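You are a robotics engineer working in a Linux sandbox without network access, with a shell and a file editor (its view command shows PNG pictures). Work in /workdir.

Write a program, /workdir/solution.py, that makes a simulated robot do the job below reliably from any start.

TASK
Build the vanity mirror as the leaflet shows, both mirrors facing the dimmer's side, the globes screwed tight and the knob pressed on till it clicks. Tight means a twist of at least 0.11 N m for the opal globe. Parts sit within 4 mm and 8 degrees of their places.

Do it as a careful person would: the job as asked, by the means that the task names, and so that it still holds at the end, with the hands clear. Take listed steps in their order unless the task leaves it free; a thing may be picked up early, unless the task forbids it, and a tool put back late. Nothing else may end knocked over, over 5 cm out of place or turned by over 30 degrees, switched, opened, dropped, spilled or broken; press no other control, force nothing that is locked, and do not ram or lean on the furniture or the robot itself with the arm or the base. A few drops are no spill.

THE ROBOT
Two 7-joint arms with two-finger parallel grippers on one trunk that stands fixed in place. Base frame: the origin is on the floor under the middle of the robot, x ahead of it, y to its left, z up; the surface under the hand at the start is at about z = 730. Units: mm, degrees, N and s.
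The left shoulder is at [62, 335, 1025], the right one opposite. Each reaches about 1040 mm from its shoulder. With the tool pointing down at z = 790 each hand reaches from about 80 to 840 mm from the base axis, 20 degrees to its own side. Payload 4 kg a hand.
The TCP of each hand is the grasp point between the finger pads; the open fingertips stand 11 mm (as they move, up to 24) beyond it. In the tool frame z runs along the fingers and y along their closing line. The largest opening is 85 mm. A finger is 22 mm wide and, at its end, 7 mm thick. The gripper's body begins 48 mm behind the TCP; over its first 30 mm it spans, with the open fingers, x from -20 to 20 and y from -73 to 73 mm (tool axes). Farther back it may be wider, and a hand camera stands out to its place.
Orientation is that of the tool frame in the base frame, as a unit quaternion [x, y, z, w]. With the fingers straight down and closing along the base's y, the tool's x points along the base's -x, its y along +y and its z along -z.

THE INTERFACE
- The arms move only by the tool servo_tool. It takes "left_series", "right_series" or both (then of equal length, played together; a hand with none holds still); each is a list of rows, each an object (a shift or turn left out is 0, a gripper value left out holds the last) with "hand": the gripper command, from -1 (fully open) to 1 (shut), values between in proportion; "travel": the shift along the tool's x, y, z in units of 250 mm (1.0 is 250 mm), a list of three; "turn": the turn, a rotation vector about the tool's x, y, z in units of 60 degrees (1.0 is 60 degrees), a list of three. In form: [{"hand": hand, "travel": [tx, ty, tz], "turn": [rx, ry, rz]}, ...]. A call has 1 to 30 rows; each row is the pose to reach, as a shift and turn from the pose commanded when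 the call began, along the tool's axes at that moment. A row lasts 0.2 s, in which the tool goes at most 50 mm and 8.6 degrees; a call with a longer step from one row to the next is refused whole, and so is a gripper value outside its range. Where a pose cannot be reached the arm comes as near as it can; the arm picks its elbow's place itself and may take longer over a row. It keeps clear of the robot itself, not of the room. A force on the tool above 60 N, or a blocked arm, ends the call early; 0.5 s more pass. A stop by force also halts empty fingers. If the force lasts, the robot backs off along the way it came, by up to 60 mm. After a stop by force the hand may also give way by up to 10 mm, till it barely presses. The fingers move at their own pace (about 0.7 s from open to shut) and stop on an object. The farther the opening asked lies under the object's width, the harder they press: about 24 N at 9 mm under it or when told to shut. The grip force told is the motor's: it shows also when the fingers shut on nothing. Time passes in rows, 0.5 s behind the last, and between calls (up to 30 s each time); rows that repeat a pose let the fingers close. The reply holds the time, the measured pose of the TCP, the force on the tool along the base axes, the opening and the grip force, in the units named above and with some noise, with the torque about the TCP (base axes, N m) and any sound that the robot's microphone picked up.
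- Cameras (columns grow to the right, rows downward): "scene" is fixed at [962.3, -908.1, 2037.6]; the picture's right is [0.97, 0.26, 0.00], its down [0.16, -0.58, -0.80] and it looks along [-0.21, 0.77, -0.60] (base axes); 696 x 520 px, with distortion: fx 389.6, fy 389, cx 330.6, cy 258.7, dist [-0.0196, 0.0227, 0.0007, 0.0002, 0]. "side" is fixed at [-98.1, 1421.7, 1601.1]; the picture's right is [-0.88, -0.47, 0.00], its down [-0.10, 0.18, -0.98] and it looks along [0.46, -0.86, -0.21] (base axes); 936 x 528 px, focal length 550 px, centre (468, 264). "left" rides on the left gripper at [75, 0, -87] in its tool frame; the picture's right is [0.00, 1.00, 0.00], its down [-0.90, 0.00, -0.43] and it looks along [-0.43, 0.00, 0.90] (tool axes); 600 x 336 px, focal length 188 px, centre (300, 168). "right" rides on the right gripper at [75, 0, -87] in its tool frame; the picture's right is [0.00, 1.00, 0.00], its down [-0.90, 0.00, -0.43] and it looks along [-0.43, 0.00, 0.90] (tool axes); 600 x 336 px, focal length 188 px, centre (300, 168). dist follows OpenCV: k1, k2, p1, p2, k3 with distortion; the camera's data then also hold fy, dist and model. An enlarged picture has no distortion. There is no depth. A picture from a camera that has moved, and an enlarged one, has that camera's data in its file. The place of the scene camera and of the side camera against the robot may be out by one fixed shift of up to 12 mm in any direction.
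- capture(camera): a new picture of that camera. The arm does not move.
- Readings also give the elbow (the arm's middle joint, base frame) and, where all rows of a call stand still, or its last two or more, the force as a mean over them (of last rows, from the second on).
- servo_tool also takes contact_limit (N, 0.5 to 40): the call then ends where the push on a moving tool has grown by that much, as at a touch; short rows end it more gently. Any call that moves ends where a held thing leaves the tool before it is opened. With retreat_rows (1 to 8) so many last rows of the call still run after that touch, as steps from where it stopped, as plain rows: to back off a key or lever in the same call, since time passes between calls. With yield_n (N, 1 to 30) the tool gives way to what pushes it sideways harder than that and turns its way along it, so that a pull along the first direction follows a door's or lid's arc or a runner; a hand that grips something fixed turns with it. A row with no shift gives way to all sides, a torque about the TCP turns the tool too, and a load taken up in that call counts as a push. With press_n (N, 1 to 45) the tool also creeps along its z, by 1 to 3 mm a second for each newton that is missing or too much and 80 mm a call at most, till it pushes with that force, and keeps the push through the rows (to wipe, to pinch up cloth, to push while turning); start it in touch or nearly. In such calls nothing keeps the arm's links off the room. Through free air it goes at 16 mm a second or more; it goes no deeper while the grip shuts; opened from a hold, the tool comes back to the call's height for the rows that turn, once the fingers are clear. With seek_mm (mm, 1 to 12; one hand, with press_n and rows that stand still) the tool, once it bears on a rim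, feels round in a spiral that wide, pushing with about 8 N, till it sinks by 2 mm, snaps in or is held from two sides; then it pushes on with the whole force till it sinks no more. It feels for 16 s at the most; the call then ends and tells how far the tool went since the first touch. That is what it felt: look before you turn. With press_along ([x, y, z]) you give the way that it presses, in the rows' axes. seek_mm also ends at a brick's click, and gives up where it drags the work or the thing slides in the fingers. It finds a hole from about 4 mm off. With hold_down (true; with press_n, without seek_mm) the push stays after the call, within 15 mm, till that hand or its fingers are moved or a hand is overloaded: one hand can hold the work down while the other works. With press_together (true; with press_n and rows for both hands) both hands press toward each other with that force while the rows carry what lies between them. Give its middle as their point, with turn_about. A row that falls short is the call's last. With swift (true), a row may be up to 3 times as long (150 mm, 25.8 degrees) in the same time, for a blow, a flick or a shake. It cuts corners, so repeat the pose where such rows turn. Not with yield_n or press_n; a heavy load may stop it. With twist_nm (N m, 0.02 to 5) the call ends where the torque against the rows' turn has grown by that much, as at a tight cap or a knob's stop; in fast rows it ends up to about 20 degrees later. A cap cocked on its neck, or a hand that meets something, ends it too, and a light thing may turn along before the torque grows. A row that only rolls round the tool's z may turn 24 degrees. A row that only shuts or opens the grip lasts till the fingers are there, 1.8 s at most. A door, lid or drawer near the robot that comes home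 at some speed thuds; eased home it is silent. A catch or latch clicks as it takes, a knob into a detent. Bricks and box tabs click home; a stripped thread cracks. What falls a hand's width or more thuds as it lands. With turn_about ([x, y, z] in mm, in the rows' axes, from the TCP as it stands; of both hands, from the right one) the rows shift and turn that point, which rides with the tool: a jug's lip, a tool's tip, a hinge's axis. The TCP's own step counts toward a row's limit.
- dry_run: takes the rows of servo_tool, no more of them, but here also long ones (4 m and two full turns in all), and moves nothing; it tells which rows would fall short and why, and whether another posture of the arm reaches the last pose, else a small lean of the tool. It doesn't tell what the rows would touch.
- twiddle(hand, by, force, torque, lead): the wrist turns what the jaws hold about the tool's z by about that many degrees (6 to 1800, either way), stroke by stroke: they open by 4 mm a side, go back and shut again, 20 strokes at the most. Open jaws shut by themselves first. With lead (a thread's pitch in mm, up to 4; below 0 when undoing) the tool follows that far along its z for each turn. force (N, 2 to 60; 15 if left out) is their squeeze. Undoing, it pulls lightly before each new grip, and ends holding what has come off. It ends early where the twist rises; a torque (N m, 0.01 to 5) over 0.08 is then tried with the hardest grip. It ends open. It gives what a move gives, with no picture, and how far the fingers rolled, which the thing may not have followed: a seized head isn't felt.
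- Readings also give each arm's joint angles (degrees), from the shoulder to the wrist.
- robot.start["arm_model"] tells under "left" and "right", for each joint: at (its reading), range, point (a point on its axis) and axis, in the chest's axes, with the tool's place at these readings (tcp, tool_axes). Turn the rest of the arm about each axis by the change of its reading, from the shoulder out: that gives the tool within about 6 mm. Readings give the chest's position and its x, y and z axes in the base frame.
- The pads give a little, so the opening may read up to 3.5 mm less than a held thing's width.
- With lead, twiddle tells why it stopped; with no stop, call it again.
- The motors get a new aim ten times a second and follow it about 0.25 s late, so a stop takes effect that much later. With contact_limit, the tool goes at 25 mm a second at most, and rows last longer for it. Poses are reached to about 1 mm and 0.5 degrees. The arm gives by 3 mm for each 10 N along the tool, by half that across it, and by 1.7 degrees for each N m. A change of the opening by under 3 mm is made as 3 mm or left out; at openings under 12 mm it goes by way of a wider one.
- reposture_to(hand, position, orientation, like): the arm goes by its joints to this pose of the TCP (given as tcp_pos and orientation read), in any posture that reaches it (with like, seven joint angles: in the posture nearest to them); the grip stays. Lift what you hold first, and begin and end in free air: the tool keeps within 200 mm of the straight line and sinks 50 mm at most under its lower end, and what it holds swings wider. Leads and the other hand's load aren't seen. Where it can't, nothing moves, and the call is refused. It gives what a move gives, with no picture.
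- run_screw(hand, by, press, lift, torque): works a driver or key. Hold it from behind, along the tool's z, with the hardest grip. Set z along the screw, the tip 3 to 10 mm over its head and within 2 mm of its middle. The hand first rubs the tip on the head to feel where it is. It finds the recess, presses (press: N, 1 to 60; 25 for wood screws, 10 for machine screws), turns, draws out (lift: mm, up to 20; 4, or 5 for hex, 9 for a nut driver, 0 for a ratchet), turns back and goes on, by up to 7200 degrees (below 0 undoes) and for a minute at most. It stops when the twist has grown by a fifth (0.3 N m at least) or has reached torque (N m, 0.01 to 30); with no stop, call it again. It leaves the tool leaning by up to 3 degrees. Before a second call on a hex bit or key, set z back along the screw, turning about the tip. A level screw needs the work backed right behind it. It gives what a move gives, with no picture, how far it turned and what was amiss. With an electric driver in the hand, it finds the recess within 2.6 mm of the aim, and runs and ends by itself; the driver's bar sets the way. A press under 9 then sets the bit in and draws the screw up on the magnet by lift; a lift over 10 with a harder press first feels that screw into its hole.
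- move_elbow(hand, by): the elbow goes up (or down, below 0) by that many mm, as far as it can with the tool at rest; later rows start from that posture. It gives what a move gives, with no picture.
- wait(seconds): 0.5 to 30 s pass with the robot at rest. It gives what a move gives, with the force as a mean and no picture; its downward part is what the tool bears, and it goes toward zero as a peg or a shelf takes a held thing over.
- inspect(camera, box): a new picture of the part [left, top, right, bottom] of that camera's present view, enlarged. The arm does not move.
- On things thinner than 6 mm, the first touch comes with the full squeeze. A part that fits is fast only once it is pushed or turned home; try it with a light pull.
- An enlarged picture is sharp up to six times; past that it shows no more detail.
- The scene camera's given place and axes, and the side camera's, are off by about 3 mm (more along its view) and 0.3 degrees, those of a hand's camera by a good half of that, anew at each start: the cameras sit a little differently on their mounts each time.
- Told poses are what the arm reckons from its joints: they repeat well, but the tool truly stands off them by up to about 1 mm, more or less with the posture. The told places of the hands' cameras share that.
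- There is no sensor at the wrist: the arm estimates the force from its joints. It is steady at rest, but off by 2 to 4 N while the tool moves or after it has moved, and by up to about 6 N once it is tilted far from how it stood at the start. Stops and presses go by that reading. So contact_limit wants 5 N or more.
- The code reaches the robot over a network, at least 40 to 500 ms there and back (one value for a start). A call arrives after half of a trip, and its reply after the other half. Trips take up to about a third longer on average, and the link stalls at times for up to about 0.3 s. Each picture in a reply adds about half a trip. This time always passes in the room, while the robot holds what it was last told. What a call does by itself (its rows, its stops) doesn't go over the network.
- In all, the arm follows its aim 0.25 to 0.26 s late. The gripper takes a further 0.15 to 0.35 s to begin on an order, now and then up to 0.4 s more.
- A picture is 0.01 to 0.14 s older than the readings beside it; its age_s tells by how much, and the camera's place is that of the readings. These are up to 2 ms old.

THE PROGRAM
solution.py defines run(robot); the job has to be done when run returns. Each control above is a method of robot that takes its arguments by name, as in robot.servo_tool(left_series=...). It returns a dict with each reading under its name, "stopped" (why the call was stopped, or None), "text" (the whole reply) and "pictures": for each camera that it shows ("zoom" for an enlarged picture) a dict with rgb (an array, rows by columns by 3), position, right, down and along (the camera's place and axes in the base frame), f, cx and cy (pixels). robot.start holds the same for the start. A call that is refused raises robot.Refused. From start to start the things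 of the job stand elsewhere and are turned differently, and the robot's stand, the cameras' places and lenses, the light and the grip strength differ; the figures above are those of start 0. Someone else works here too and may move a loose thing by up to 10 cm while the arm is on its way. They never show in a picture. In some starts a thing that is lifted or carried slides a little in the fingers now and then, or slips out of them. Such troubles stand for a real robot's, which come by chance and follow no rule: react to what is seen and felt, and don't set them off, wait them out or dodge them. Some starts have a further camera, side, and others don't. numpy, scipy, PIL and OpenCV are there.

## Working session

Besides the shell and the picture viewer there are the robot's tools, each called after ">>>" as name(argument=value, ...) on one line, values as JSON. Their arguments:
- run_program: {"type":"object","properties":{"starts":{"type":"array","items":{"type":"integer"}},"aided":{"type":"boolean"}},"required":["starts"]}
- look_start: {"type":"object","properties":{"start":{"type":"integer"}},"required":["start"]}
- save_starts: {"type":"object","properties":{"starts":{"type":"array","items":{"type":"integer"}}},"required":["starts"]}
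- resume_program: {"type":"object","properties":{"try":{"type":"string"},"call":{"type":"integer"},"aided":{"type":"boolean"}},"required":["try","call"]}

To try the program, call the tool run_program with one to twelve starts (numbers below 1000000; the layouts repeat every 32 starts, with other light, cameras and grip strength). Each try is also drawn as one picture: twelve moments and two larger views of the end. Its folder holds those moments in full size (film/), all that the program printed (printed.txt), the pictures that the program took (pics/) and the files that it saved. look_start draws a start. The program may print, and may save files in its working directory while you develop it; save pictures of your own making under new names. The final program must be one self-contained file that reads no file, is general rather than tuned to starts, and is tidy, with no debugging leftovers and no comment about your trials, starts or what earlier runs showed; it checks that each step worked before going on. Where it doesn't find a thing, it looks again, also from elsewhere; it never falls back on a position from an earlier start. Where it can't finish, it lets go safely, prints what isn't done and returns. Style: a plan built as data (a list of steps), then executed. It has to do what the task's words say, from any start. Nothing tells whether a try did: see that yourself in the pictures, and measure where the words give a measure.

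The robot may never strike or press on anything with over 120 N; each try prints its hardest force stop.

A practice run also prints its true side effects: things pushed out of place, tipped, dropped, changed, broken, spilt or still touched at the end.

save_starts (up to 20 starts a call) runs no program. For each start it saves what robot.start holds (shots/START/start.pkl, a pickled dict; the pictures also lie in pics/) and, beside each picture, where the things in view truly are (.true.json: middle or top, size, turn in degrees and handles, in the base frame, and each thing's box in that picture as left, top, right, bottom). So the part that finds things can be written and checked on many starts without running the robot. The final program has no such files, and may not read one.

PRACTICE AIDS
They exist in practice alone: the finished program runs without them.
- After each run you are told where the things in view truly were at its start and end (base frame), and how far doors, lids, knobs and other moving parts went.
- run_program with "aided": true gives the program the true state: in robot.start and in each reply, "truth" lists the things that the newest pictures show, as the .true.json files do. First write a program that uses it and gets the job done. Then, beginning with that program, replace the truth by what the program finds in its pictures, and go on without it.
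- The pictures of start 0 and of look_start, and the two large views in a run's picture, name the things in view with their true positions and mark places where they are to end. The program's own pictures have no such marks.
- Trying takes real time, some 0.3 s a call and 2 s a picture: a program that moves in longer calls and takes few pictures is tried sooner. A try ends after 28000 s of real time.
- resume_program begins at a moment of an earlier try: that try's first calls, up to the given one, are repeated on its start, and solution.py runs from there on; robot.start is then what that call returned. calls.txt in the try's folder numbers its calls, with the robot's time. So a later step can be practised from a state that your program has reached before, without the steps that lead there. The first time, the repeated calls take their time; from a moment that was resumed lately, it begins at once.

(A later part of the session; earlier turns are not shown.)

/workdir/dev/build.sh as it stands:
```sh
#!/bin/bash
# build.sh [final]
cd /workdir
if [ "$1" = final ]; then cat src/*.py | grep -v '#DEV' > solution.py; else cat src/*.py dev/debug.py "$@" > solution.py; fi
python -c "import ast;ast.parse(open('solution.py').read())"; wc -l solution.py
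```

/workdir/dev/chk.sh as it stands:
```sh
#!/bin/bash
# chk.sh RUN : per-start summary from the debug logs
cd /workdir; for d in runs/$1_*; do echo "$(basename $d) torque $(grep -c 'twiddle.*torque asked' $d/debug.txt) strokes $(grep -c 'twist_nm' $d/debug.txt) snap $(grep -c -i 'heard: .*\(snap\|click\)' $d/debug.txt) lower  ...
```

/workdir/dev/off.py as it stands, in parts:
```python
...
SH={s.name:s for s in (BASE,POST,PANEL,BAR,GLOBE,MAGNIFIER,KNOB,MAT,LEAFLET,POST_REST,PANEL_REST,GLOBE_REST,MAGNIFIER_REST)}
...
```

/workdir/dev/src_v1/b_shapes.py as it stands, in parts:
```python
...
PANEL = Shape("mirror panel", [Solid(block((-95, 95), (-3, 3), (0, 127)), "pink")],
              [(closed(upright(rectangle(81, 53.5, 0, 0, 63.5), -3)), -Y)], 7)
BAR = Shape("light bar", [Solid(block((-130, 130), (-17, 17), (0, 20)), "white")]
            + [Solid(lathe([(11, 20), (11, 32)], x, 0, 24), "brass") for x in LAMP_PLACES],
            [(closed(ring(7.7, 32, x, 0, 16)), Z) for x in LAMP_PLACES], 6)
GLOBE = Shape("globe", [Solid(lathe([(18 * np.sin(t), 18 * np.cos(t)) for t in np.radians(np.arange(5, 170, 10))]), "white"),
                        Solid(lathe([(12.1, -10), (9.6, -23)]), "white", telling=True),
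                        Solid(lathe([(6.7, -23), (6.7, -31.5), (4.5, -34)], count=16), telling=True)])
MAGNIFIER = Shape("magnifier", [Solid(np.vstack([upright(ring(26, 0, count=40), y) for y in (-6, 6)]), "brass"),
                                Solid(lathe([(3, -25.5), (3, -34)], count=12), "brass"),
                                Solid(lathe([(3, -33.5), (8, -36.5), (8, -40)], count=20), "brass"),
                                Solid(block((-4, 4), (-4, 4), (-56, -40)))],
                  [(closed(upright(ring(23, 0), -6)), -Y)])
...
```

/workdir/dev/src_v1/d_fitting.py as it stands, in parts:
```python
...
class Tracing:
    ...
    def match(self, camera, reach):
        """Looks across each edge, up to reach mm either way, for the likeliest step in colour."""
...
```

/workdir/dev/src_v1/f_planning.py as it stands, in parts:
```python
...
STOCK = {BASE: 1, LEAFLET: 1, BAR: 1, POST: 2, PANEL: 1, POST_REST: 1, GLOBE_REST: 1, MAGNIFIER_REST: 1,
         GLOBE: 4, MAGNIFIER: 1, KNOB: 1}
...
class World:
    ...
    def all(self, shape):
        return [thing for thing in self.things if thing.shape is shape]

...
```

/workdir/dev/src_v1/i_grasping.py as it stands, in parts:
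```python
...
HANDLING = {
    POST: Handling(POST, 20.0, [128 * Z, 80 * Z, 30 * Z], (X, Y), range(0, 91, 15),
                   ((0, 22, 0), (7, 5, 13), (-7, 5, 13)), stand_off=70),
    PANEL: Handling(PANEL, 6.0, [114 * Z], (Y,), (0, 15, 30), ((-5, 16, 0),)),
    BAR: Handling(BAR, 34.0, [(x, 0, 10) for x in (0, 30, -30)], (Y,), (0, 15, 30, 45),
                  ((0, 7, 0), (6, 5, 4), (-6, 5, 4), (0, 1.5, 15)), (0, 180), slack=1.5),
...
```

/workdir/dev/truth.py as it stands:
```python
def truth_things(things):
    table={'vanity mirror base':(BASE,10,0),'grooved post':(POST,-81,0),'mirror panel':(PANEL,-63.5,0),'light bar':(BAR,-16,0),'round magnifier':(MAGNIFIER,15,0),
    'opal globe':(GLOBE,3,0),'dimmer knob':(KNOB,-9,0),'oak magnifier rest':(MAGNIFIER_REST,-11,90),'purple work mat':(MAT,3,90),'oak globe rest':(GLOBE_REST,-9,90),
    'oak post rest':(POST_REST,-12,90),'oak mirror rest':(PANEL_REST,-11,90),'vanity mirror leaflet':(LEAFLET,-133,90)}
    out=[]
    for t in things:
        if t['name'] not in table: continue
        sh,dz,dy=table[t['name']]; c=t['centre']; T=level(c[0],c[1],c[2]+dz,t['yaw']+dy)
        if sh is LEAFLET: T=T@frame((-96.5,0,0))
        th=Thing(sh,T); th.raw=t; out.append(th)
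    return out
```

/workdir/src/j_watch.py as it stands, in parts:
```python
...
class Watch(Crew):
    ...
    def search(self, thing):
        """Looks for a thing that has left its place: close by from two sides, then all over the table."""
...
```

>>> run_program(starts=[60,92,124,55,57,59,62,47], aided=true)

```text
start 60: the program ran to its end; ended at 1320 s after 567 calls; force stops 0; side effects: none; picture: runs/043_start60/film.png
truly, at the start (base frame, mm): vanity mirror base middle [370.0, 59.0, 756.0], turned 23.0 degrees; grooved post middle [306.0, 311.0, 822.0], turned -90.0 degrees; grooved post middle [306.0, 241.0, 822.0], turned -180.0 degrees; mirror panel middle [461.0, 327.0, 804.0], turned -90.0 degrees; light bar middle [489.0, -302.0, 752.0], turned -81.0 degrees; round magnifier middle [556.0, -348.0, 777.0], turned -78.0 degrees; opal globe middle [243.0, -196.0, 750.0], turned -110.0 degrees; opal globe middle [247.0, -76.0, 750.0], turned 107.0 degrees; opal globe middle [454.0, -111.0, 756.0], turned 16.0 degrees; opal globe middle [356.0, -136.0, 750.0], turned -122.0 degrees; dimmer knob middle [345.0, -346.0, 745.0], turned -71.0 degrees; vanity mirror leaflet middle [685.0, 20.0, 863.0], turned -89.0 degrees; oak globe rest middle [416.0, -243.0, 745.0], turned -90.0 degrees; purple work mat middle [391.0, 46.0, 733.0], turned -90.0 degrees; oak magnifier rest middle [307.0, -274.0, 747.0], turned -90.0 degrees; oak mirror rest middle [461.0, 327.0, 747.0], turned -90.0 degrees
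truly, at the end (base frame, mm): vanity mirror base middle [370.0, 60.0, 756.0], turned 23.0 degrees; grooved post middle [455.0, 118.0, 825.0], turned -157.0 degrees; grooved post middle [270.0, 41.0, 825.0], turned 23.0 degrees; mirror panel middle [363.0, 80.0, 829.0], turned 23.0 degrees; light bar middle [363.0, 80.0, 910.0], turned -158.0 degrees; round magnifier middle [331.0, 11.0, 791.0], turned 22.0 degrees; opal globe middle [330.0, 67.0, 941.0], turned 62.0 degrees; opal globe middle [395.0, 93.0, 941.0], turned 77.0 degrees; opal globe middle [266.0, 40.0, 941.0], turned 72.0 degrees; opal globe middle [460.0, 120.0, 941.0], turned 81.0 degrees; dimmer knob middle [433.0, 53.0, 775.0], turned -168.0 degrees
The vanity mirror is built.
real 945 cpu 189 views 238 rss 435

start 92: the program ran to its end; ended at 1508 s after 572 calls; force stops 0; side effects: none; picture: runs/043_start92/film.png
truly, at the start (base frame, mm): vanity mirror base middle [370.0, 59.0, 756.0], turned 23.0 degrees; grooved post middle [306.0, 311.0, 822.0], turned -90.0 degrees; grooved post middle [306.0, 241.0, 822.0], turned -180.0 degrees; mirror panel middle [461.0, 327.0, 804.0], turned -90.0 degrees; light bar middle [489.0, -302.0, 752.0], turned -81.0 degrees; round magnifier middle [556.0, -348.0, 777.0], turned -78.0 degrees; opal globe middle [243.0, -196.0, 750.0], turned -110.0 degrees; opal globe middle [247.0, -76.0, 750.0], turned 107.0 degrees; opal globe middle [454.0, -111.0, 756.0], turned 16.0 degrees; opal globe middle [356.0, -136.0, 750.0], turned -122.0 degrees; dimmer knob middle [345.0, -346.0, 745.0], turned -71.0 degrees; vanity mirror leaflet middle [685.0, 20.0, 863.0], turned -89.0 degrees; purple work mat middle [391.0, 46.0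, 733.0], turned -90.0 degrees; oak mirror rest middle [461.0, 327.0, 747.0], turned -90.0 degrees; oak globe rest middle [416.0, -243.0, 745.0], turned -90.0 degrees; oak magnifier rest middle [307.0, -274.0, 747.0], turned -90.0 degrees
truly, at the end (base frame, mm): vanity mirror base middle [370.0, 60.0, 756.0], turned 23.0 degrees; grooved post middle [454.0, 119.0, 825.0], turned -157.0 degrees; grooved post middle [269.0, 41.0, 825.0], turned 23.0 degrees; mirror panel middle [362.0, 80.0, 829.0], turned 23.0 degrees; light bar middle [362.0, 80.0, 910.0], turned -157.0 degrees; round magnifier middle [331.0, 11.0, 791.0], turned 22.0 degrees; opal globe middle [330.0, 66.0, 941.0], turned 44.0 degrees; opal globe middle [394.0, 94.0, 941.0], turned 77.0 degrees; opal globe middle [265.0, 39.0, 941.0], turned 75.0 degrees; opal globe middle [459.0, 121.0, 941.0], turned 80.0 degrees; dimmer knob middle [433.0, 53.0, 775.0], turned -153.0 degrees
The vanity mirror is built.
real 957 cpu 186 views 241 rss 435

start 124: the program ran to its end; ended at 1255 s after 573 calls; force stops 0; side effects: none; picture: runs/043_start124/film.png
truly, at the start (base frame, mm): vanity mirror base middle [370.0, 60.0, 756.0], turned 23.0 degrees; grooved post middle [306.0, 311.0, 822.0], turned -90.0 degrees; grooved post middle [306.0, 241.0, 822.0], turned -180.0 degrees; mirror panel middle [461.0, 327.0, 804.0], turned -90.0 degrees; light bar middle [489.0, -302.0, 752.0], turned -81.0 degrees; round magnifier middle [556.0, -348.0, 777.0], turned -77.0 degrees; opal globe middle [243.0, -196.0, 750.0], turned -110.0 degrees; opal globe middle [247.0, -76.0, 750.0], turned 107.0 degrees; opal globe middle [454.0, -111.0, 756.0], turned 16.0 degrees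; opal globe middle [356.0, -136.0, 750.0], turned -122.0 degrees; dimmer knob middle [345.0, -345.0, 745.0], turned -71.0 degrees; oak globe rest middle [417.0, -243.0, 745.0], turned -90.0 degrees; purple work mat middle [391.0, 47.0, 733.0], turned -90.0 degrees; oak magnifier rest middle [307.0, -274.0, 747.0], turned -90.0 degrees; vanity mirror leaflet middle [685.0, 21.0, 863.0], turned -89.0 degrees; oak post rest middle [306.0, 276.0, 748.0], turned -90.0 degrees
truly, at the end (base frame, mm): vanity mirror base middle [370.0, 60.0, 756.0], turned 23.0 degrees; grooved post middle [454.0, 118.0, 825.0], turned -157.0 degrees; grooved post middle [270.0, 42.0, 825.0], turned 23.0 degrees; mirror panel middle [363.0, 80.0, 829.0], turned 23.0 degrees; light bar middle [363.0, 80.0, 910.0], turned -157.0 degrees; round magnifier middle [331.0, 11.0, 791.0], turned 22.0 degrees; opal globe middle [330.0, 66.0, 941.0], turned 45.0 degrees; opal globe middle [395.0, 94.0, 941.0], turned 77.0 degrees; opal globe middle [266.0, 39.0, 941.0], turned 72.0 degrees; opal globe middle [459.0, 121.0, 941.0], turned 106.0 degrees; dimmer knob middle [432.0, 53.0, 775.0], turned -153.0 degrees
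The vanity mirror is built.
real 935 cpu 189 views 241 rss 435

start 55: the program ran to its end; ended at 1295 s after 557 calls; force stops 0; side effects: none; picture: runs/043_start55/film.png
truly, at the start (base frame, mm): vanity mirror base middle [464.0, 39.0, 756.0], turned 16.0 degrees; grooved post middle [355.0, 361.0, 822.0], turned -91.0 degrees; grooved post middle [354.0, 291.0, 822.0], turned 179.0 degrees; mirror panel middle [511.0, 374.0, 804.0], turned -91.0 degrees; light bar middle [553.0, -197.0, 752.0], turned -91.0 degrees; round magnifier middle [359.0, -176.0, 777.0], turned 37.0 degrees; opal globe middle [410.0, -184.0, 750.0], turned 135.0 degrees; opal globe middle [279.0, -53.0, 750.0], turned 44.0 degrees; opal globe middle [349.0, -310.0, 750.0], turned 59.0 degrees; opal globe middle [679.0, -162.0, 744.0], turned 0.0 degrees; dimmer knob middle [296.0, -139.0, 745.0], turned 13.0 degrees; oak globe rest middle [458.0, -196.0, 745.0], turned -91.0 degrees; purple work mat middle [437.0, 95.0, 733.0], turned -91.0 degrees; oak magnifier rest middle [347.0, -224.0, 747.0], turned -91.0 degrees; oak post rest middle [355.0, 326.0, 748.0], turned -91.0 degrees; vanity mirror leaflet middle [743.0, 99.0, 863.0], turned -87.0 degrees
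truly, at the end (base frame, mm): vanity mirror base middle [464.0, 39.0, 756.0], turned 16.0 degrees; grooved post middle [555.0, 88.0, 825.0], turned -164.0 degrees; grooved post middle [362.0, 33.0, 825.0], turned 16.0 degrees; mirror panel middle [459.0, 61.0, 829.0], turned 16.0 degrees; light bar middle [458.0, 60.0, 910.0], turned 16.0 degrees; round magnifier middle [420.0, -4.0, 791.0], turned 16.0 degrees; opal globe middle [559.0, 89.0, 941.0], turned 112.0 degrees; opal globe middle [424.0, 51.0, 941.0], turned 60.0 degrees; opal globe middle [492.0, 70.0, 941.0], turned 108.0 degrees; opal globe middle [357.0, 31.0, 941.0], turned -96.0 degrees; dimmer knob middle [525.0, 26.0, 775.0], turned -121.0 degrees; oak post rest middle [355.0, 326.0, 748.0], turned -91.0 degrees
The vanity mirror is built.
real 837 cpu 181 views 232 rss 435

start 57: the program ran to its end; ended at 1345 s after 623 calls; force stops 0; side effects: none; picture: runs/043_start57/film.png
truly, at the start (base frame, mm): vanity mirror base middle [511.0, 3.0, 756.0], turned 137.0 degrees; grooved post middle [448.0, 278.0, 822.0], turned -89.0 degrees; grooved post middle [449.0, 208.0, 822.0], turned -179.0 degrees; mirror panel middle [603.0, 295.0, 804.0], turned -89.0 degrees; light bar middle [660.0, -274.0, 752.0], turned -89.0 degrees; round magnifier middle [471.0, -216.0, 777.0], turned 75.0 degrees; opal globe middle [339.0, -235.0, 744.0], turned 157.0 degrees; opal globe middle [600.0, -308.0, 750.0], turned 112.0 degrees; opal globe middle [491.0, -395.0, 750.0], turned 24.0 degrees; opal globe middle [717.0, -347.0, 748.0], turned 46.0 degrees; dimmer knob middle [394.0, -359.0, 745.0], turned 74.0 degrees; oak magnifier rest middle [455.0, -307.0, 747.0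], turned -89.0 degrees; oak globe rest middle [565.0, -276.0, 745.0], turned -89.0 degrees; purple work mat middle [536.0, 14.0, 733.0], turned -89.0 degrees; oak post rest middle [449.0, 243.0, 748.0], turned -89.0 degrees; vanity mirror leaflet middle [842.0, -20.0, 863.0], turned -88.0 degrees
truly, at the end (base frame, mm): vanity mirror base middle [512.0, 3.0, 756.0], turned 137.0 degrees; grooved post middle [570.0, -81.0, 825.0], turned 137.0 degrees; grooved post middle [423.0, 55.0, 825.0], turned -43.0 degrees; mirror panel middle [496.0, -13.0, 829.0], turned 137.0 degrees; light bar middle [497.0, -13.0, 910.0], turned -43.0 degrees; round magnifier middle [572.0, -13.0, 791.0], turned 137.0 degrees; opal globe middle [573.0, -85.0, 941.0], turned -157.0 degrees; opal globe middle [420.0, 58.0, 941.0], turned -147.0 degrees; opal globe middle [471.0, 11.0, 941.0], turned 158.0 degrees; opal globe middle [522.0, -37.0, 941.0], turned 130.0 degrees; dimmer knob middle [492.0, 62.0, 775.0], turned 151.0 degrees
The vanity mirror is built.
real 949 cpu 217 views 260 rss 435

start 59: the program ran to its end; ended at 1417 s after 556 calls; force stops 0; side effects: none; picture: runs/043_start59/film.png
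truly, at the start (base frame, mm): vanity mirror base middle [380.0, 106.0, 756.0], turned -171.0 degrees; grooved post middle [360.0, 295.0, 822.0], turned -90.0 degrees; grooved post middle [360.0, 225.0, 822.0], turned 180.0 degrees; mirror panel middle [515.0, 310.0, 804.0], turned -90.0 degrees; light bar middle [550.0, -330.0, 752.0], turned -87.0 degrees; round magnifier middle [348.0, -361.0, 777.0], turned 118.0 degrees; opal globe middle [629.0, -231.0, 746.0], turned -172.0 degrees; opal globe middle [299.0, -248.0, 750.0], turned 27.0 degrees; opal globe middle [623.0, -368.0, 748.0], turned -76.0 degrees; opal globe middle [344.0, -102.0, 750.0], turned 166.0 degrees; dimmer knob middle [269.0, -168.0, 743.0], turned -17.0 degrees; purple work mat middle [445.0, 30.0, 733.0], turned -90.0 degrees; oak globe rest middle [470.0, -260.0, 745.0], turned -90.0 degrees; oak magnifier rest middle [360.0, -290.0, 747.0], turned -90.0 degrees; oak post rest middle [360.0, 260.0, 748.0], turned -90.0 degrees; oak mirror rest middle [515.0, 310.0, 747.0], turned -90.0 degrees
truly, at the end (base frame, mm): vanity mirror base middle [380.0, 106.0, 756.0], turned -171.0 degrees; grooved post middle [285.0, 68.0, 825.0], turned 9.0 degrees; grooved post middle [483.0, 100.0, 825.0], turned -171.0 degrees; mirror panel middle [385.0, 85.0, 829.0], turned -170.0 degrees; light bar middle [385.0, 84.0, 910.0], turned 10.0 degrees; round magnifier middle [430.0, 145.0, 791.0], turned -171.0 degrees; opal globe middle [281.0, 67.0, 941.0], turned -88.0 degrees; opal globe middle [419.0, 90.0, 941.0], turned 110.0 degrees; opal globe middle [350.0, 79.0, 941.0], turned -12.0 degrees; opal globe middle [488.0, 102.0, 941.0], turned -134.0 degrees; dimmer knob middle [321.0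, 127.0, 775.0], turned 57.0 degrees
The vanity mirror is built.
real 871 cpu 174 views 232 rss 435

start 62: the program ran to its end; ended at 1458 s after 638 calls; force stops 0; side effects: none; picture: runs/043_start62/film.png
truly, at the start (base frame, mm): vanity mirror base middle [421.0, -39.0, 756.0], turned -174.0 degrees; grooved post middle [342.0, 218.0, 822.0], turned -88.0 degrees; grooved post middle [345.0, 148.0, 822.0], turned -178.0 degrees; mirror panel middle [497.0, 238.0, 804.0], turned -88.0 degrees; light bar middle [566.0, -330.0, 752.0], turned -88.0 degrees; round magnifier middle [330.0, -188.0, 777.0], turned 171.0 degrees; opal globe middle [634.0, -263.0, 746.0], turned 65.0 degrees; opal globe middle [411.0, -232.0, 750.0], turned 59.0 degrees; opal globe middle [283.0, -362.0, 750.0], turned -163.0 degrees; opal globe middle [604.0, -149.0, 750.0], turned 45.0 degrees; dimmer knob middle [368.0, -483.0, 745.0], turned -178.0 degrees; oak magnifier rest middle [362.0, -367.0, 747.0], turned -88.0 degrees; oak globe rest middle [471.0, -333.0, 745.0], turned -88.0 degrees; purple work mat middle [436.0, -44.0, 733.0], turned -88.0 degrees; oak post rest middle [344.0, 183.0, 748.0], turned -88.0 degrees
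truly, at the end (base frame, mm): vanity mirror base middle [421.0, -38.0, 756.0], turned -174.0 degrees; grooved post middle [323.0, -70.0, 825.0], turned 6.0 degrees; grooved post middle [522.0, -51.0, 825.0], turned -174.0 degrees; mirror panel middle [422.0, -60.0, 829.0], turned -174.0 degrees; light bar middle [422.0, -60.0, 910.0], turned 6.0 degrees; round magnifier middle [473.0, -4.0, 791.0], turned -175.0 degrees; opal globe middle [318.0, -71.0, 941.0], turned 180.0 degrees; opal globe middle [387.0, -64.0, 941.0], turned -112.0 degrees; opal globe middle [527.0, -50.0, 941.0], turned -153.0 degrees; opal globe middle [457.0, -57.0, 941.0], turned -112.0 degrees; dimmer knob middle [363.0, -14.0, 775.0], turned 19.0 degrees; oak magnifier rest middle [361.0, -366.0, 747.0], turned -88.0 degrees
lay the light bar on the posts: the right hand did not get through: stopped in row 6 (right hand): the held thing left the tool; the commanded pose is now the measured one
The vanity mirror is built.
real 987 cpu 212 views 260 rss 499

start 47: the program ran to its end; ended at 1344 s after 585 calls; force stops 0; side effects: none; picture: runs/043_start47/film.png
truly, at the start (base frame, mm): vanity mirror base middle [501.0, 48.0, 756.0], turned -16.0 degrees; grooved post middle [445.0, 367.0, 822.0], turned -89.0 degrees; grooved post middle [447.0, 297.0, 822.0], turned -179.0 degrees; mirror panel middle [600.0, 386.0, 804.0], turned -89.0 degrees; light bar middle [663.0, -183.0, 752.0], turned -89.0 degrees; round magnifier middle [404.0, -73.0, 777.0], turned 14.0 degrees; opal globe middle [769.0, -143.0, 744.0], turned -95.0 degrees; opal globe middle [609.0, -264.0, 756.0], turned 41.0 degrees; opal globe middle [516.0, -338.0, 750.0], turned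 -122.0 degrees; opal globe middle [346.0, -141.0, 744.0], turned -76.0 degrees; dimmer knob middle [452.0, -138.0, 745.0], turned 151.0 degrees; purple work mat middle [536.0, 104.0, 733.0], turned -89.0 degrees; oak magnifier rest middle [458.0, -218.0, 747.0], turned -89.0 degrees; oak post rest middle [446.0, 332.0, 748.0], turned -89.0 degrees; oak globe rest middle [568.0, -185.0, 745.0], turned -89.0 degrees; oak mirror rest middle [600.0, 386.0, 747.0], turned -89.0 degrees
truly, at the end (base frame, mm): vanity mirror base middle [502.0, 48.0, 756.0], turned -16.0 degrees; grooved post middle [412.0, 97.0, 825.0], turned -16.0 degrees; grooved post middle [604.0, 42.0, 825.0], turned 164.0 degrees; mirror panel middle [508.0, 70.0, 829.0], turned -16.0 degrees; light bar middle [507.0, 70.0, 910.0], turned 164.0 degrees; round magnifier middle [441.0, 35.0, 791.0], turned -17.0 degrees; opal globe middle [541.0, 60.0, 941.0], turned -96.0 degrees; opal globe middle [609.0, 41.0, 941.0], turned -115.0 degrees; opal globe middle [406.0, 98.0, 941.0], turned -97.0 degrees; opal globe middle [474.0, 79.0, 941.0], turned 168.0 degrees; dimmer knob middle [546.0, 4.0, 775.0], turned -30.0 degrees
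The vanity mirror is built.
real 959 cpu 202 views 242 rss 435
```

```bash
cd /workdir; export PYTHONPATH=$PYTHONPATH:/workdir/dev; dev/chk.sh 043 | cut -c1-130; cat > dev/audit.py <<'E'
from off import *
import re,collections
P=re.compile(r'(?:best|fit)#(\d+)\S* v\d+\+(\d+) ([a-z ]+) s(\d+) e(\S+) m(\S+) q(\S+) (\S+) y(\S+) t(\S+) mv \S+ T (\S+) y(\S+) t(\S+)')
marg=collections.defaultdict(list); bad=[]; n=0
for f in sorted(sum((glob.glob(f'/workdir/runs/{p}/debug.txt') for p in sys.argv[1:]),[])):
    run=f.split('/')[-2]; phase=''; S=collections.defaultdict(list); survey=True
    for l in open(f):
        m=re.match(r'\d+ (\w+) \(call',l)
        if m: phase=m[1]; survey&=phase!='calibrate'; continue
        m=P.search(l)
        if not m: continue
        e=np.array(m[11].split(','),float); sh=SH[m[3]]
        if survey:
            S[m[3]].append((norm(e[:2])<12,(float(m[7])+.5*float(m[6]))*min(int(m[4])/min(6*sh.radius,400),1),np.array(m[8].split(','),float)-e))
        elif phase=='confirm':
            n+=1; dt=abs(float(m[10])-float(m[13])); dy=abs((float(m[9])-float(m[12])+90)%180-90) if sh in(BAR,PANEL,MAGNIFIER) or sh is GLOBE and float(m[13])>20 else 0
            if norm(e)>3.5 or dt>8 or dy>10 or float(m[7])<.48: bad.append(f'{run}#{m[1]} {m[3]} q{m[7]} e{m[11]} dt{dt:.0f} dy{dy:.0f}')
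    for k,a in S.items():
        if SH[k] not in HANDLING: continue
        t=[]
        for ok,r,p in sorted(a,key=lambda e:-e[1]):
            if ok and all(norm((p-q)[:2])>25 for _,q in t): t.append((r,p))
        lo=t[STOCK[SH[k]]-1][0] if len(t)>=STOCK[SH[k]] else 0
        marg[k].append((round(lo-max([r for ok,r,_ in a if not ok]+[0]),2),round(lo,2),run))
for k,a in marg.items(): print(k,sorted(a)[:4])
print(n,'confirms;',len(bad),'doubtful'); print('\n'.join(bad[-25:]))
E
python dev/audit.py '03[5-8]*' '04*' | sed 's/np.float64//g'
```

```text
043_start124 torque 4 strokes 0 snap 1 lower 11 search 0 SHORT 1 FLIP 0 leaf  q0.96 sounds snap;
043_start47 torque 4 strokes 0 snap 1 lower 11 search 0 SHORT 1 FLIP 0 leaf  q0.85 sounds snap;
043_start55 torque 4 strokes 0 snap 1 lower 10 search 0 SHORT 1 FLIP 0 leaf  q0.96 sounds snap;
043_start57 torque 4 strokes 0 snap 1 lower 13 search 0 SHORT 1 FLIP 0 leaf  q0.93 sounds snap;
043_start59 torque 4 strokes 0 snap 1 lower 10 search 0 SHORT 1 FLIP 0 leaf  q0.92 sounds snap;
043_start60 torque 4 strokes 0 snap 1 lower 11 search 0 SHORT 1 FLIP 0 leaf  q0.95 sounds snap;
043_start62 torque 4 strokes 0 snap 1 lower 11 search 1 SHORT 1 FLIP 0 leaf  q0.91 sounds snap;
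043_start92 torque 4 strokes 0 snap 1 lower 11 search 0 SHORT 1 FLIP 0 leaf  q0.94 sounds snap;
light bar [(0.18, 1.21, '037_start128'), (0.19, 1.15, '038_start136'), (0.2, 1.12, '037_start130'), (0.24, 1.17, '035_start18')]
mirror panel [(0.25, 0.83, '037_start128'), (0.25, 0.91, '035_start110'), (0.27, 0.8, '036_start112'), (0.32, 1.12, '035_start111')]
post [(0.53, 0.99, '036_start115'), (0.61, 1.06, '035_start111'), (0.61, 1.12, '038_start143'), (0.64, 1.15, '043_start47')]
globe [(0.04, 0.66, '035_start18'), (0.08, 0.96, '038_start143'), (0.09, 0.81, '037_start129'), (0.11, 0.88, '043_start57')]
magnifier [(-0.67, 0, '036_start105'), (0.07, 0.75, '038_start136'), (0.17, 0.95, '036_start112'), (0.21, 0.99, '037_start132')]
knob [(0.19, 0.83, '037_start134'), (0.21, 1.0, '037_start132'), (0.27, 0.88, '038_start138'), (0.27, 0.98, '036_start116')]
0 confirms; 0 doubtful
```

```bash
cd /workdir; grep -n -A3 "pick_up (call" runs/043_start57/debug.txt | sed -n '16,24p' | cut -c1-170; grep "find \['post'" runs/036_start105/debug.txt | cut -c1-900 | sed 's/np.float64//g' | tr ')' '\n' | grep -A1 magn | cut -c1-150; grep " magnifier s" runs/036_start105/debug.txt | head -30 | sort -t q -k2 -r | head -4 | cut -c1-140
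```

```text
272:318 pick_up (call 212) light bar 
273-330     fit#711 v91+1 light bar s954 e0.74 m0.63 q0.69 659.4,-272.5,736.0 y90.6 t0.1 mv 1.0/0.0 T -0.6,1.5,-0.0 y-89 t0
274-333     fit#712 v92+1 light bar s582 e0.82 m0.73 q0.76 659.1,-273.1,736.0 y90.6 t0.1 mv 0.7/0.0 T -0.9,0.9,0.0 y-89 t0
275-337 put_down (call 223) right 
--
316:368 pick_up (call 249) globe 
317-391     fit#871 v108+1 globe s160 e0.93 m0.79 q0.91 347.0,-234.5,747.9 y2.6 t70.5 mv 0.7/0.1 T 0.4,0.1,1.3 y157 t70
318-395     fit#872 v109+1 globe s158 e0.92 m0.82 q0.89 346.5,-234.7,747.9 y2.4 t70.5 mv 0.5/0.2 T -0.1,0.0,1.3 y157 t70
319-398 put_down (call 262) left 
97     find ['post', 'globe', 'magnifier', 'knob'] [('globe', '645.5,-135.3,756.7 y-75.8 t68.8', (1.66
, 'T -2.3,1.0,3.8 y47 t71'
--
, ('magnifier', '340.4,31.6,797.6 y-90.1 t0.6', (0.86
, 'T -25.4,78.7,5.6 y-17 t0'
--
203     find ['post', 'globe', 'magnifier', 'knob'] []
97     best#212+4 v9+3 magnifier s301 e0.49 m0.50 q0.42 340.7,-2.2,792.1 y89.7 t0.7 mv 6.2/0.8 T -25.2,44.9,0.1 y-17 t0
97     best#200+4 v9+3 magnifier s314 e0.47 m0.50 q0.41 340.4,31.6,797.6 y-90.1 t0.6 mv 1.0/179.9 T -25.4,78.7,5.6 y-17 t0
97     best#208+4 v9+3 magnifier s301 e0.45 m0.50 q0.40 340.7,27.0,791.9 y-90.3 t0.5 mv 1.1/179.7 T -25.1,74.0,-0.1 y-17 t0
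97     best#204+4 v9+3 magnifier s301 e0.45 m0.50 q0.39 340.7,8.8,798.1 y-90.2 t0.5 mv 1.8/179.8 T -25.1,55.8,6.1 y-17 t0
```

```bash
cd /workdir; export PYTHONPATH=$PYTHONPATH:/workdir/dev; sed -i "s/phase=='confirm'/phase=='pick_up' and sh in HANDLING/; s/ or sh is GLOBE and float(m\[13\])>20//" dev/audit.py; python dev/audit.py '03[5-8]*' '04*' | sed 's/np.float64//g' | tail -n +7
```

```text
835 confirms; 2 doubtful
037_start129#1677 knob q0.00 e-46.1,38.0,0.1 dt0 dy0
038_start136#1369 magnifier q0.00 e-61.9,95.0,0.8 dt0 dy83
```

```bash
cd /workdir; n=$(ls -d runs/0[234]*_start* | wc -l); echo $n runs; grep -H "left the tool\|slipped" runs/0[234]*/printed.txt | sed 's/: the \(left\|right\) hand did not.*//; s/runs.//; s/.printed.txt//' | while read l; do r=${l%%:*}; echo "$l => $(grep -c 'is built' runs/$r/printed.txt)"; done | cut -c1-110; grep -L "is built" runs/0[234]*/printed.txt | while read f; do echo "$f $(grep Stopped $f | cut -c1-70)"; done
```

```text
141 runs
020_start10:set globe 3 in its socket => 1
020_start6:set the knob on its shaft => 1
021_start6:set globe 4 in its socket => 1
021_start6:set the knob on its shaft => 1
022_start11:stand the first post in the base => 0
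022_start12:slide the mirror panel between the posts => 0
022_start32:set the knob on its shaft => 1
026_start46:set globe 4 in its socket => 1
028_start12:stand the magnifier in the base => 1
028_start13:set the knob on its shaft => 1
028_start13:set the knob on its shaft => 1
028_start13:set the knob on its shaft => 1
029_start68:lay the light bar on the posts => 1
029_start73:stand the second post in the base => 1
030_start66:stand the second post in the base => 1
030_start68:stand the second post in the base => 1
030_start68:stand the second post in the base => 1
030_start68:lay the light bar on the posts => 1
032_start105:set the knob on its shaft => 1
034_start18:set globe 3 in its socket => 0
035_start109:stand the first post in the base => 1
035_start109:lay the light bar on the posts => 1
036_start105:set globe 4 in its socket => 1
036_start117:set the knob on its shaft => 1
036_start18:stand the second post in the base => 1
038_start142:set the knob on its shaft => 1
038_start143:stand the first post in the base => 1
038_start143:lay the light bar on the posts => 1
039_start27:stand the second post in the base => 1
039_start27:stand the second post in the base => 1
041_start8122:set the knob on its shaft => 1
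043_start62:lay the light bar on the posts => 1
runs/020_start1/printed.txt Stopped: could not set globe 4 in its socket. Not done: set globe 4 in
runs/020_start3/printed.txt Stopped: could not stand the magnifier in the base. Not done: stand th
runs/020_start8/printed.txt Stopped: could not stand the magnifier in the base. Not done: stand th
runs/021_start0/printed.txt Stopped: could not look the work over. Not done: look the work over; t
runs/021_start11/printed.txt Stopped: could not set globe 4 in its socket. Not done: set globe 4 in
runs/021_start8/printed.txt Stopped: could not stand the magnifier in the base. Not done: stand th
runs/022_start11/printed.txt 
runs/022_start12/printed.txt Stopped: could not slide the mirror panel between the posts. Not done:
runs/022_start13/printed.txt Stopped: could not set globe 4 in its socket. Not done: set globe 4 in
runs/023_start11/printed.txt 
runs/024_start11/printed.txt Stopped: could not stand the second post in the base. Not done: stand 
runs/026_start12/printed.txt Stopped: could not press the knob on till it clicks. Not done: press t
runs/026_start13/printed.txt Stopped: could not measure the base. Not done: measure the base; stand
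runs/027_start12/printed.txt 
runs/031_start69/printed.txt 
runs/032_start99/printed.txt Stopped: the base was not found. Not done: screw globe 4 tight; stand 
runs/034_start18/printed.txt Stopped: could not set globe 3 in its socket. Not done: set globe 3 in
runs/042_start60/printed.txt Stopped: the globe was not found. Not done: measure the base; stand th
```

```bash
cd /workdir; sed -n '/^def measure_held/,/^class Watch/p' src/j_watch.py; dev/build.sh final; grep -n -i "truth\|debug\|#DEV\|open(\|pickle" solution.py; python - <<'E'
import ast,re
s=open('/workdir/solution.py').read(); t=ast.parse(s)
names=[n.name for n in ast.walk(t) if isinstance(n,(ast.FunctionDef,ast.ClassDef))]+[x.id for n in t.body if isinstance(n,ast.Assign) for x in ast.walk(n.targets[0]) if isinstance(x,ast.Name)]
print('unused:',[n for n in set(names) if len(re.findall(r'\b'+n+r'\b',s))<2 and not n.startswith('__')], 'longest line',max(map(len,s.split('\n'))))
E
```

```text
def measure_held(views, arm, world, hosts):
    """Fits the part in the fingers together with its hosts; returns the fit of each.

    The part is taken to sit about as it was gripped, unless it has clearly slid along the pads or turned between them.
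    A slide along the camera's line of sight hardly shows, so it needs stronger evidence. A globe's foot is looked for
    all round if it is not seen where it should be.
    """
    part, play, axes = arm.load, np.array(HANDLING[arm.load.shape].play), arm.pose[:3, :3]
    gripped = arm.pose @ arm.as_gripped
    point = min(HANDLING[part.shape].points, key=lambda point: norm(carried(arm.as_gripped, point)))
    pivot, ways, tips = carried(gripped, point), np.eye(3)[play[3:] > 1], np.outer((0, 20, -20, 35, -35), Y)

    def freedom():
        return Freedom([part], play, axes, carried(part.pose, point))

    def varied(pose, slides=((0, 0),), turns=(0 * Y,)):
        return [motion(np.array([x, 0, z, *turn]), axes, carried(pose, point)) @ pose for x, z in slides for turn in turns]

    def best_of(poses, reach=5.0, doubt=0.0):
        return best_fit(views, part, poses, freedom, world.things, reach, doubt)

    still, pose = best_of([gripped], 3.5), part.pose
    best_of([gripped] + varied(gripped, lathe([(6, 0), (12, 0)], count=8)[:, :2]))
    moved = best_of(varied(part.pose, turns=[*tips, *9 * ways, *-9 * ways]))
    if moved.quality < GOOD_FIT:
        moved = best_of([part.pose] + varied(gripped, np.outer((8, 0, -8, -16), axes[2, ::2]), [*tips, 9 * Y, -9 * Y]))
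    if part.shape is GLOBE and moved.marks < 0.6:
        moved = best_of([part.pose] + rolled(pose, range(0, 141, 35)), doubt=0.15)
    slide, sight_line = carried(part.pose, point) - carried(pose, point), unit(pivot - (arm.pose @ Camera.ON_TOOL)[:3, 3])
    hidden = abs(slide @ sight_line) > 1.5 * norm(np.cross(slide, sight_line)) + 1
    has_moved = moved.merit > still.merit + (0.25 if hidden else 0.12)
    pose, quality = (part.pose, moved.quality) if has_moved else (pose, still.quality)
    if quality < (FAIR_FIT if hosts else POOR_FIT):
        raise Trouble(f"the {part.shape.name} is not seen well in the fingers")
    change = np.array([carried(pose, point) - pivot, rotation_vector((pose @ inv(gripped))[:3, :3])]) @ axes
    if has_moved or norm(change[0]) > 3.5:
        gripped = motion(change.ravel() * (play > 1), axes, pivot) @ gripped
    part.pose, arm.as_gripped = gripped, inv(arm.pose) @ gripped
    fits = fit(views, [freedom()] + ([standing(hosts, 3, 0.7, 0.1, 1.5)] if hosts else []), world.things, 3.5)
    arm.in_hand = inv(arm.pose) @ part.pose
    return fits


class Watch(Crew):
2119 solution.py
unused: [] longest line 137
```

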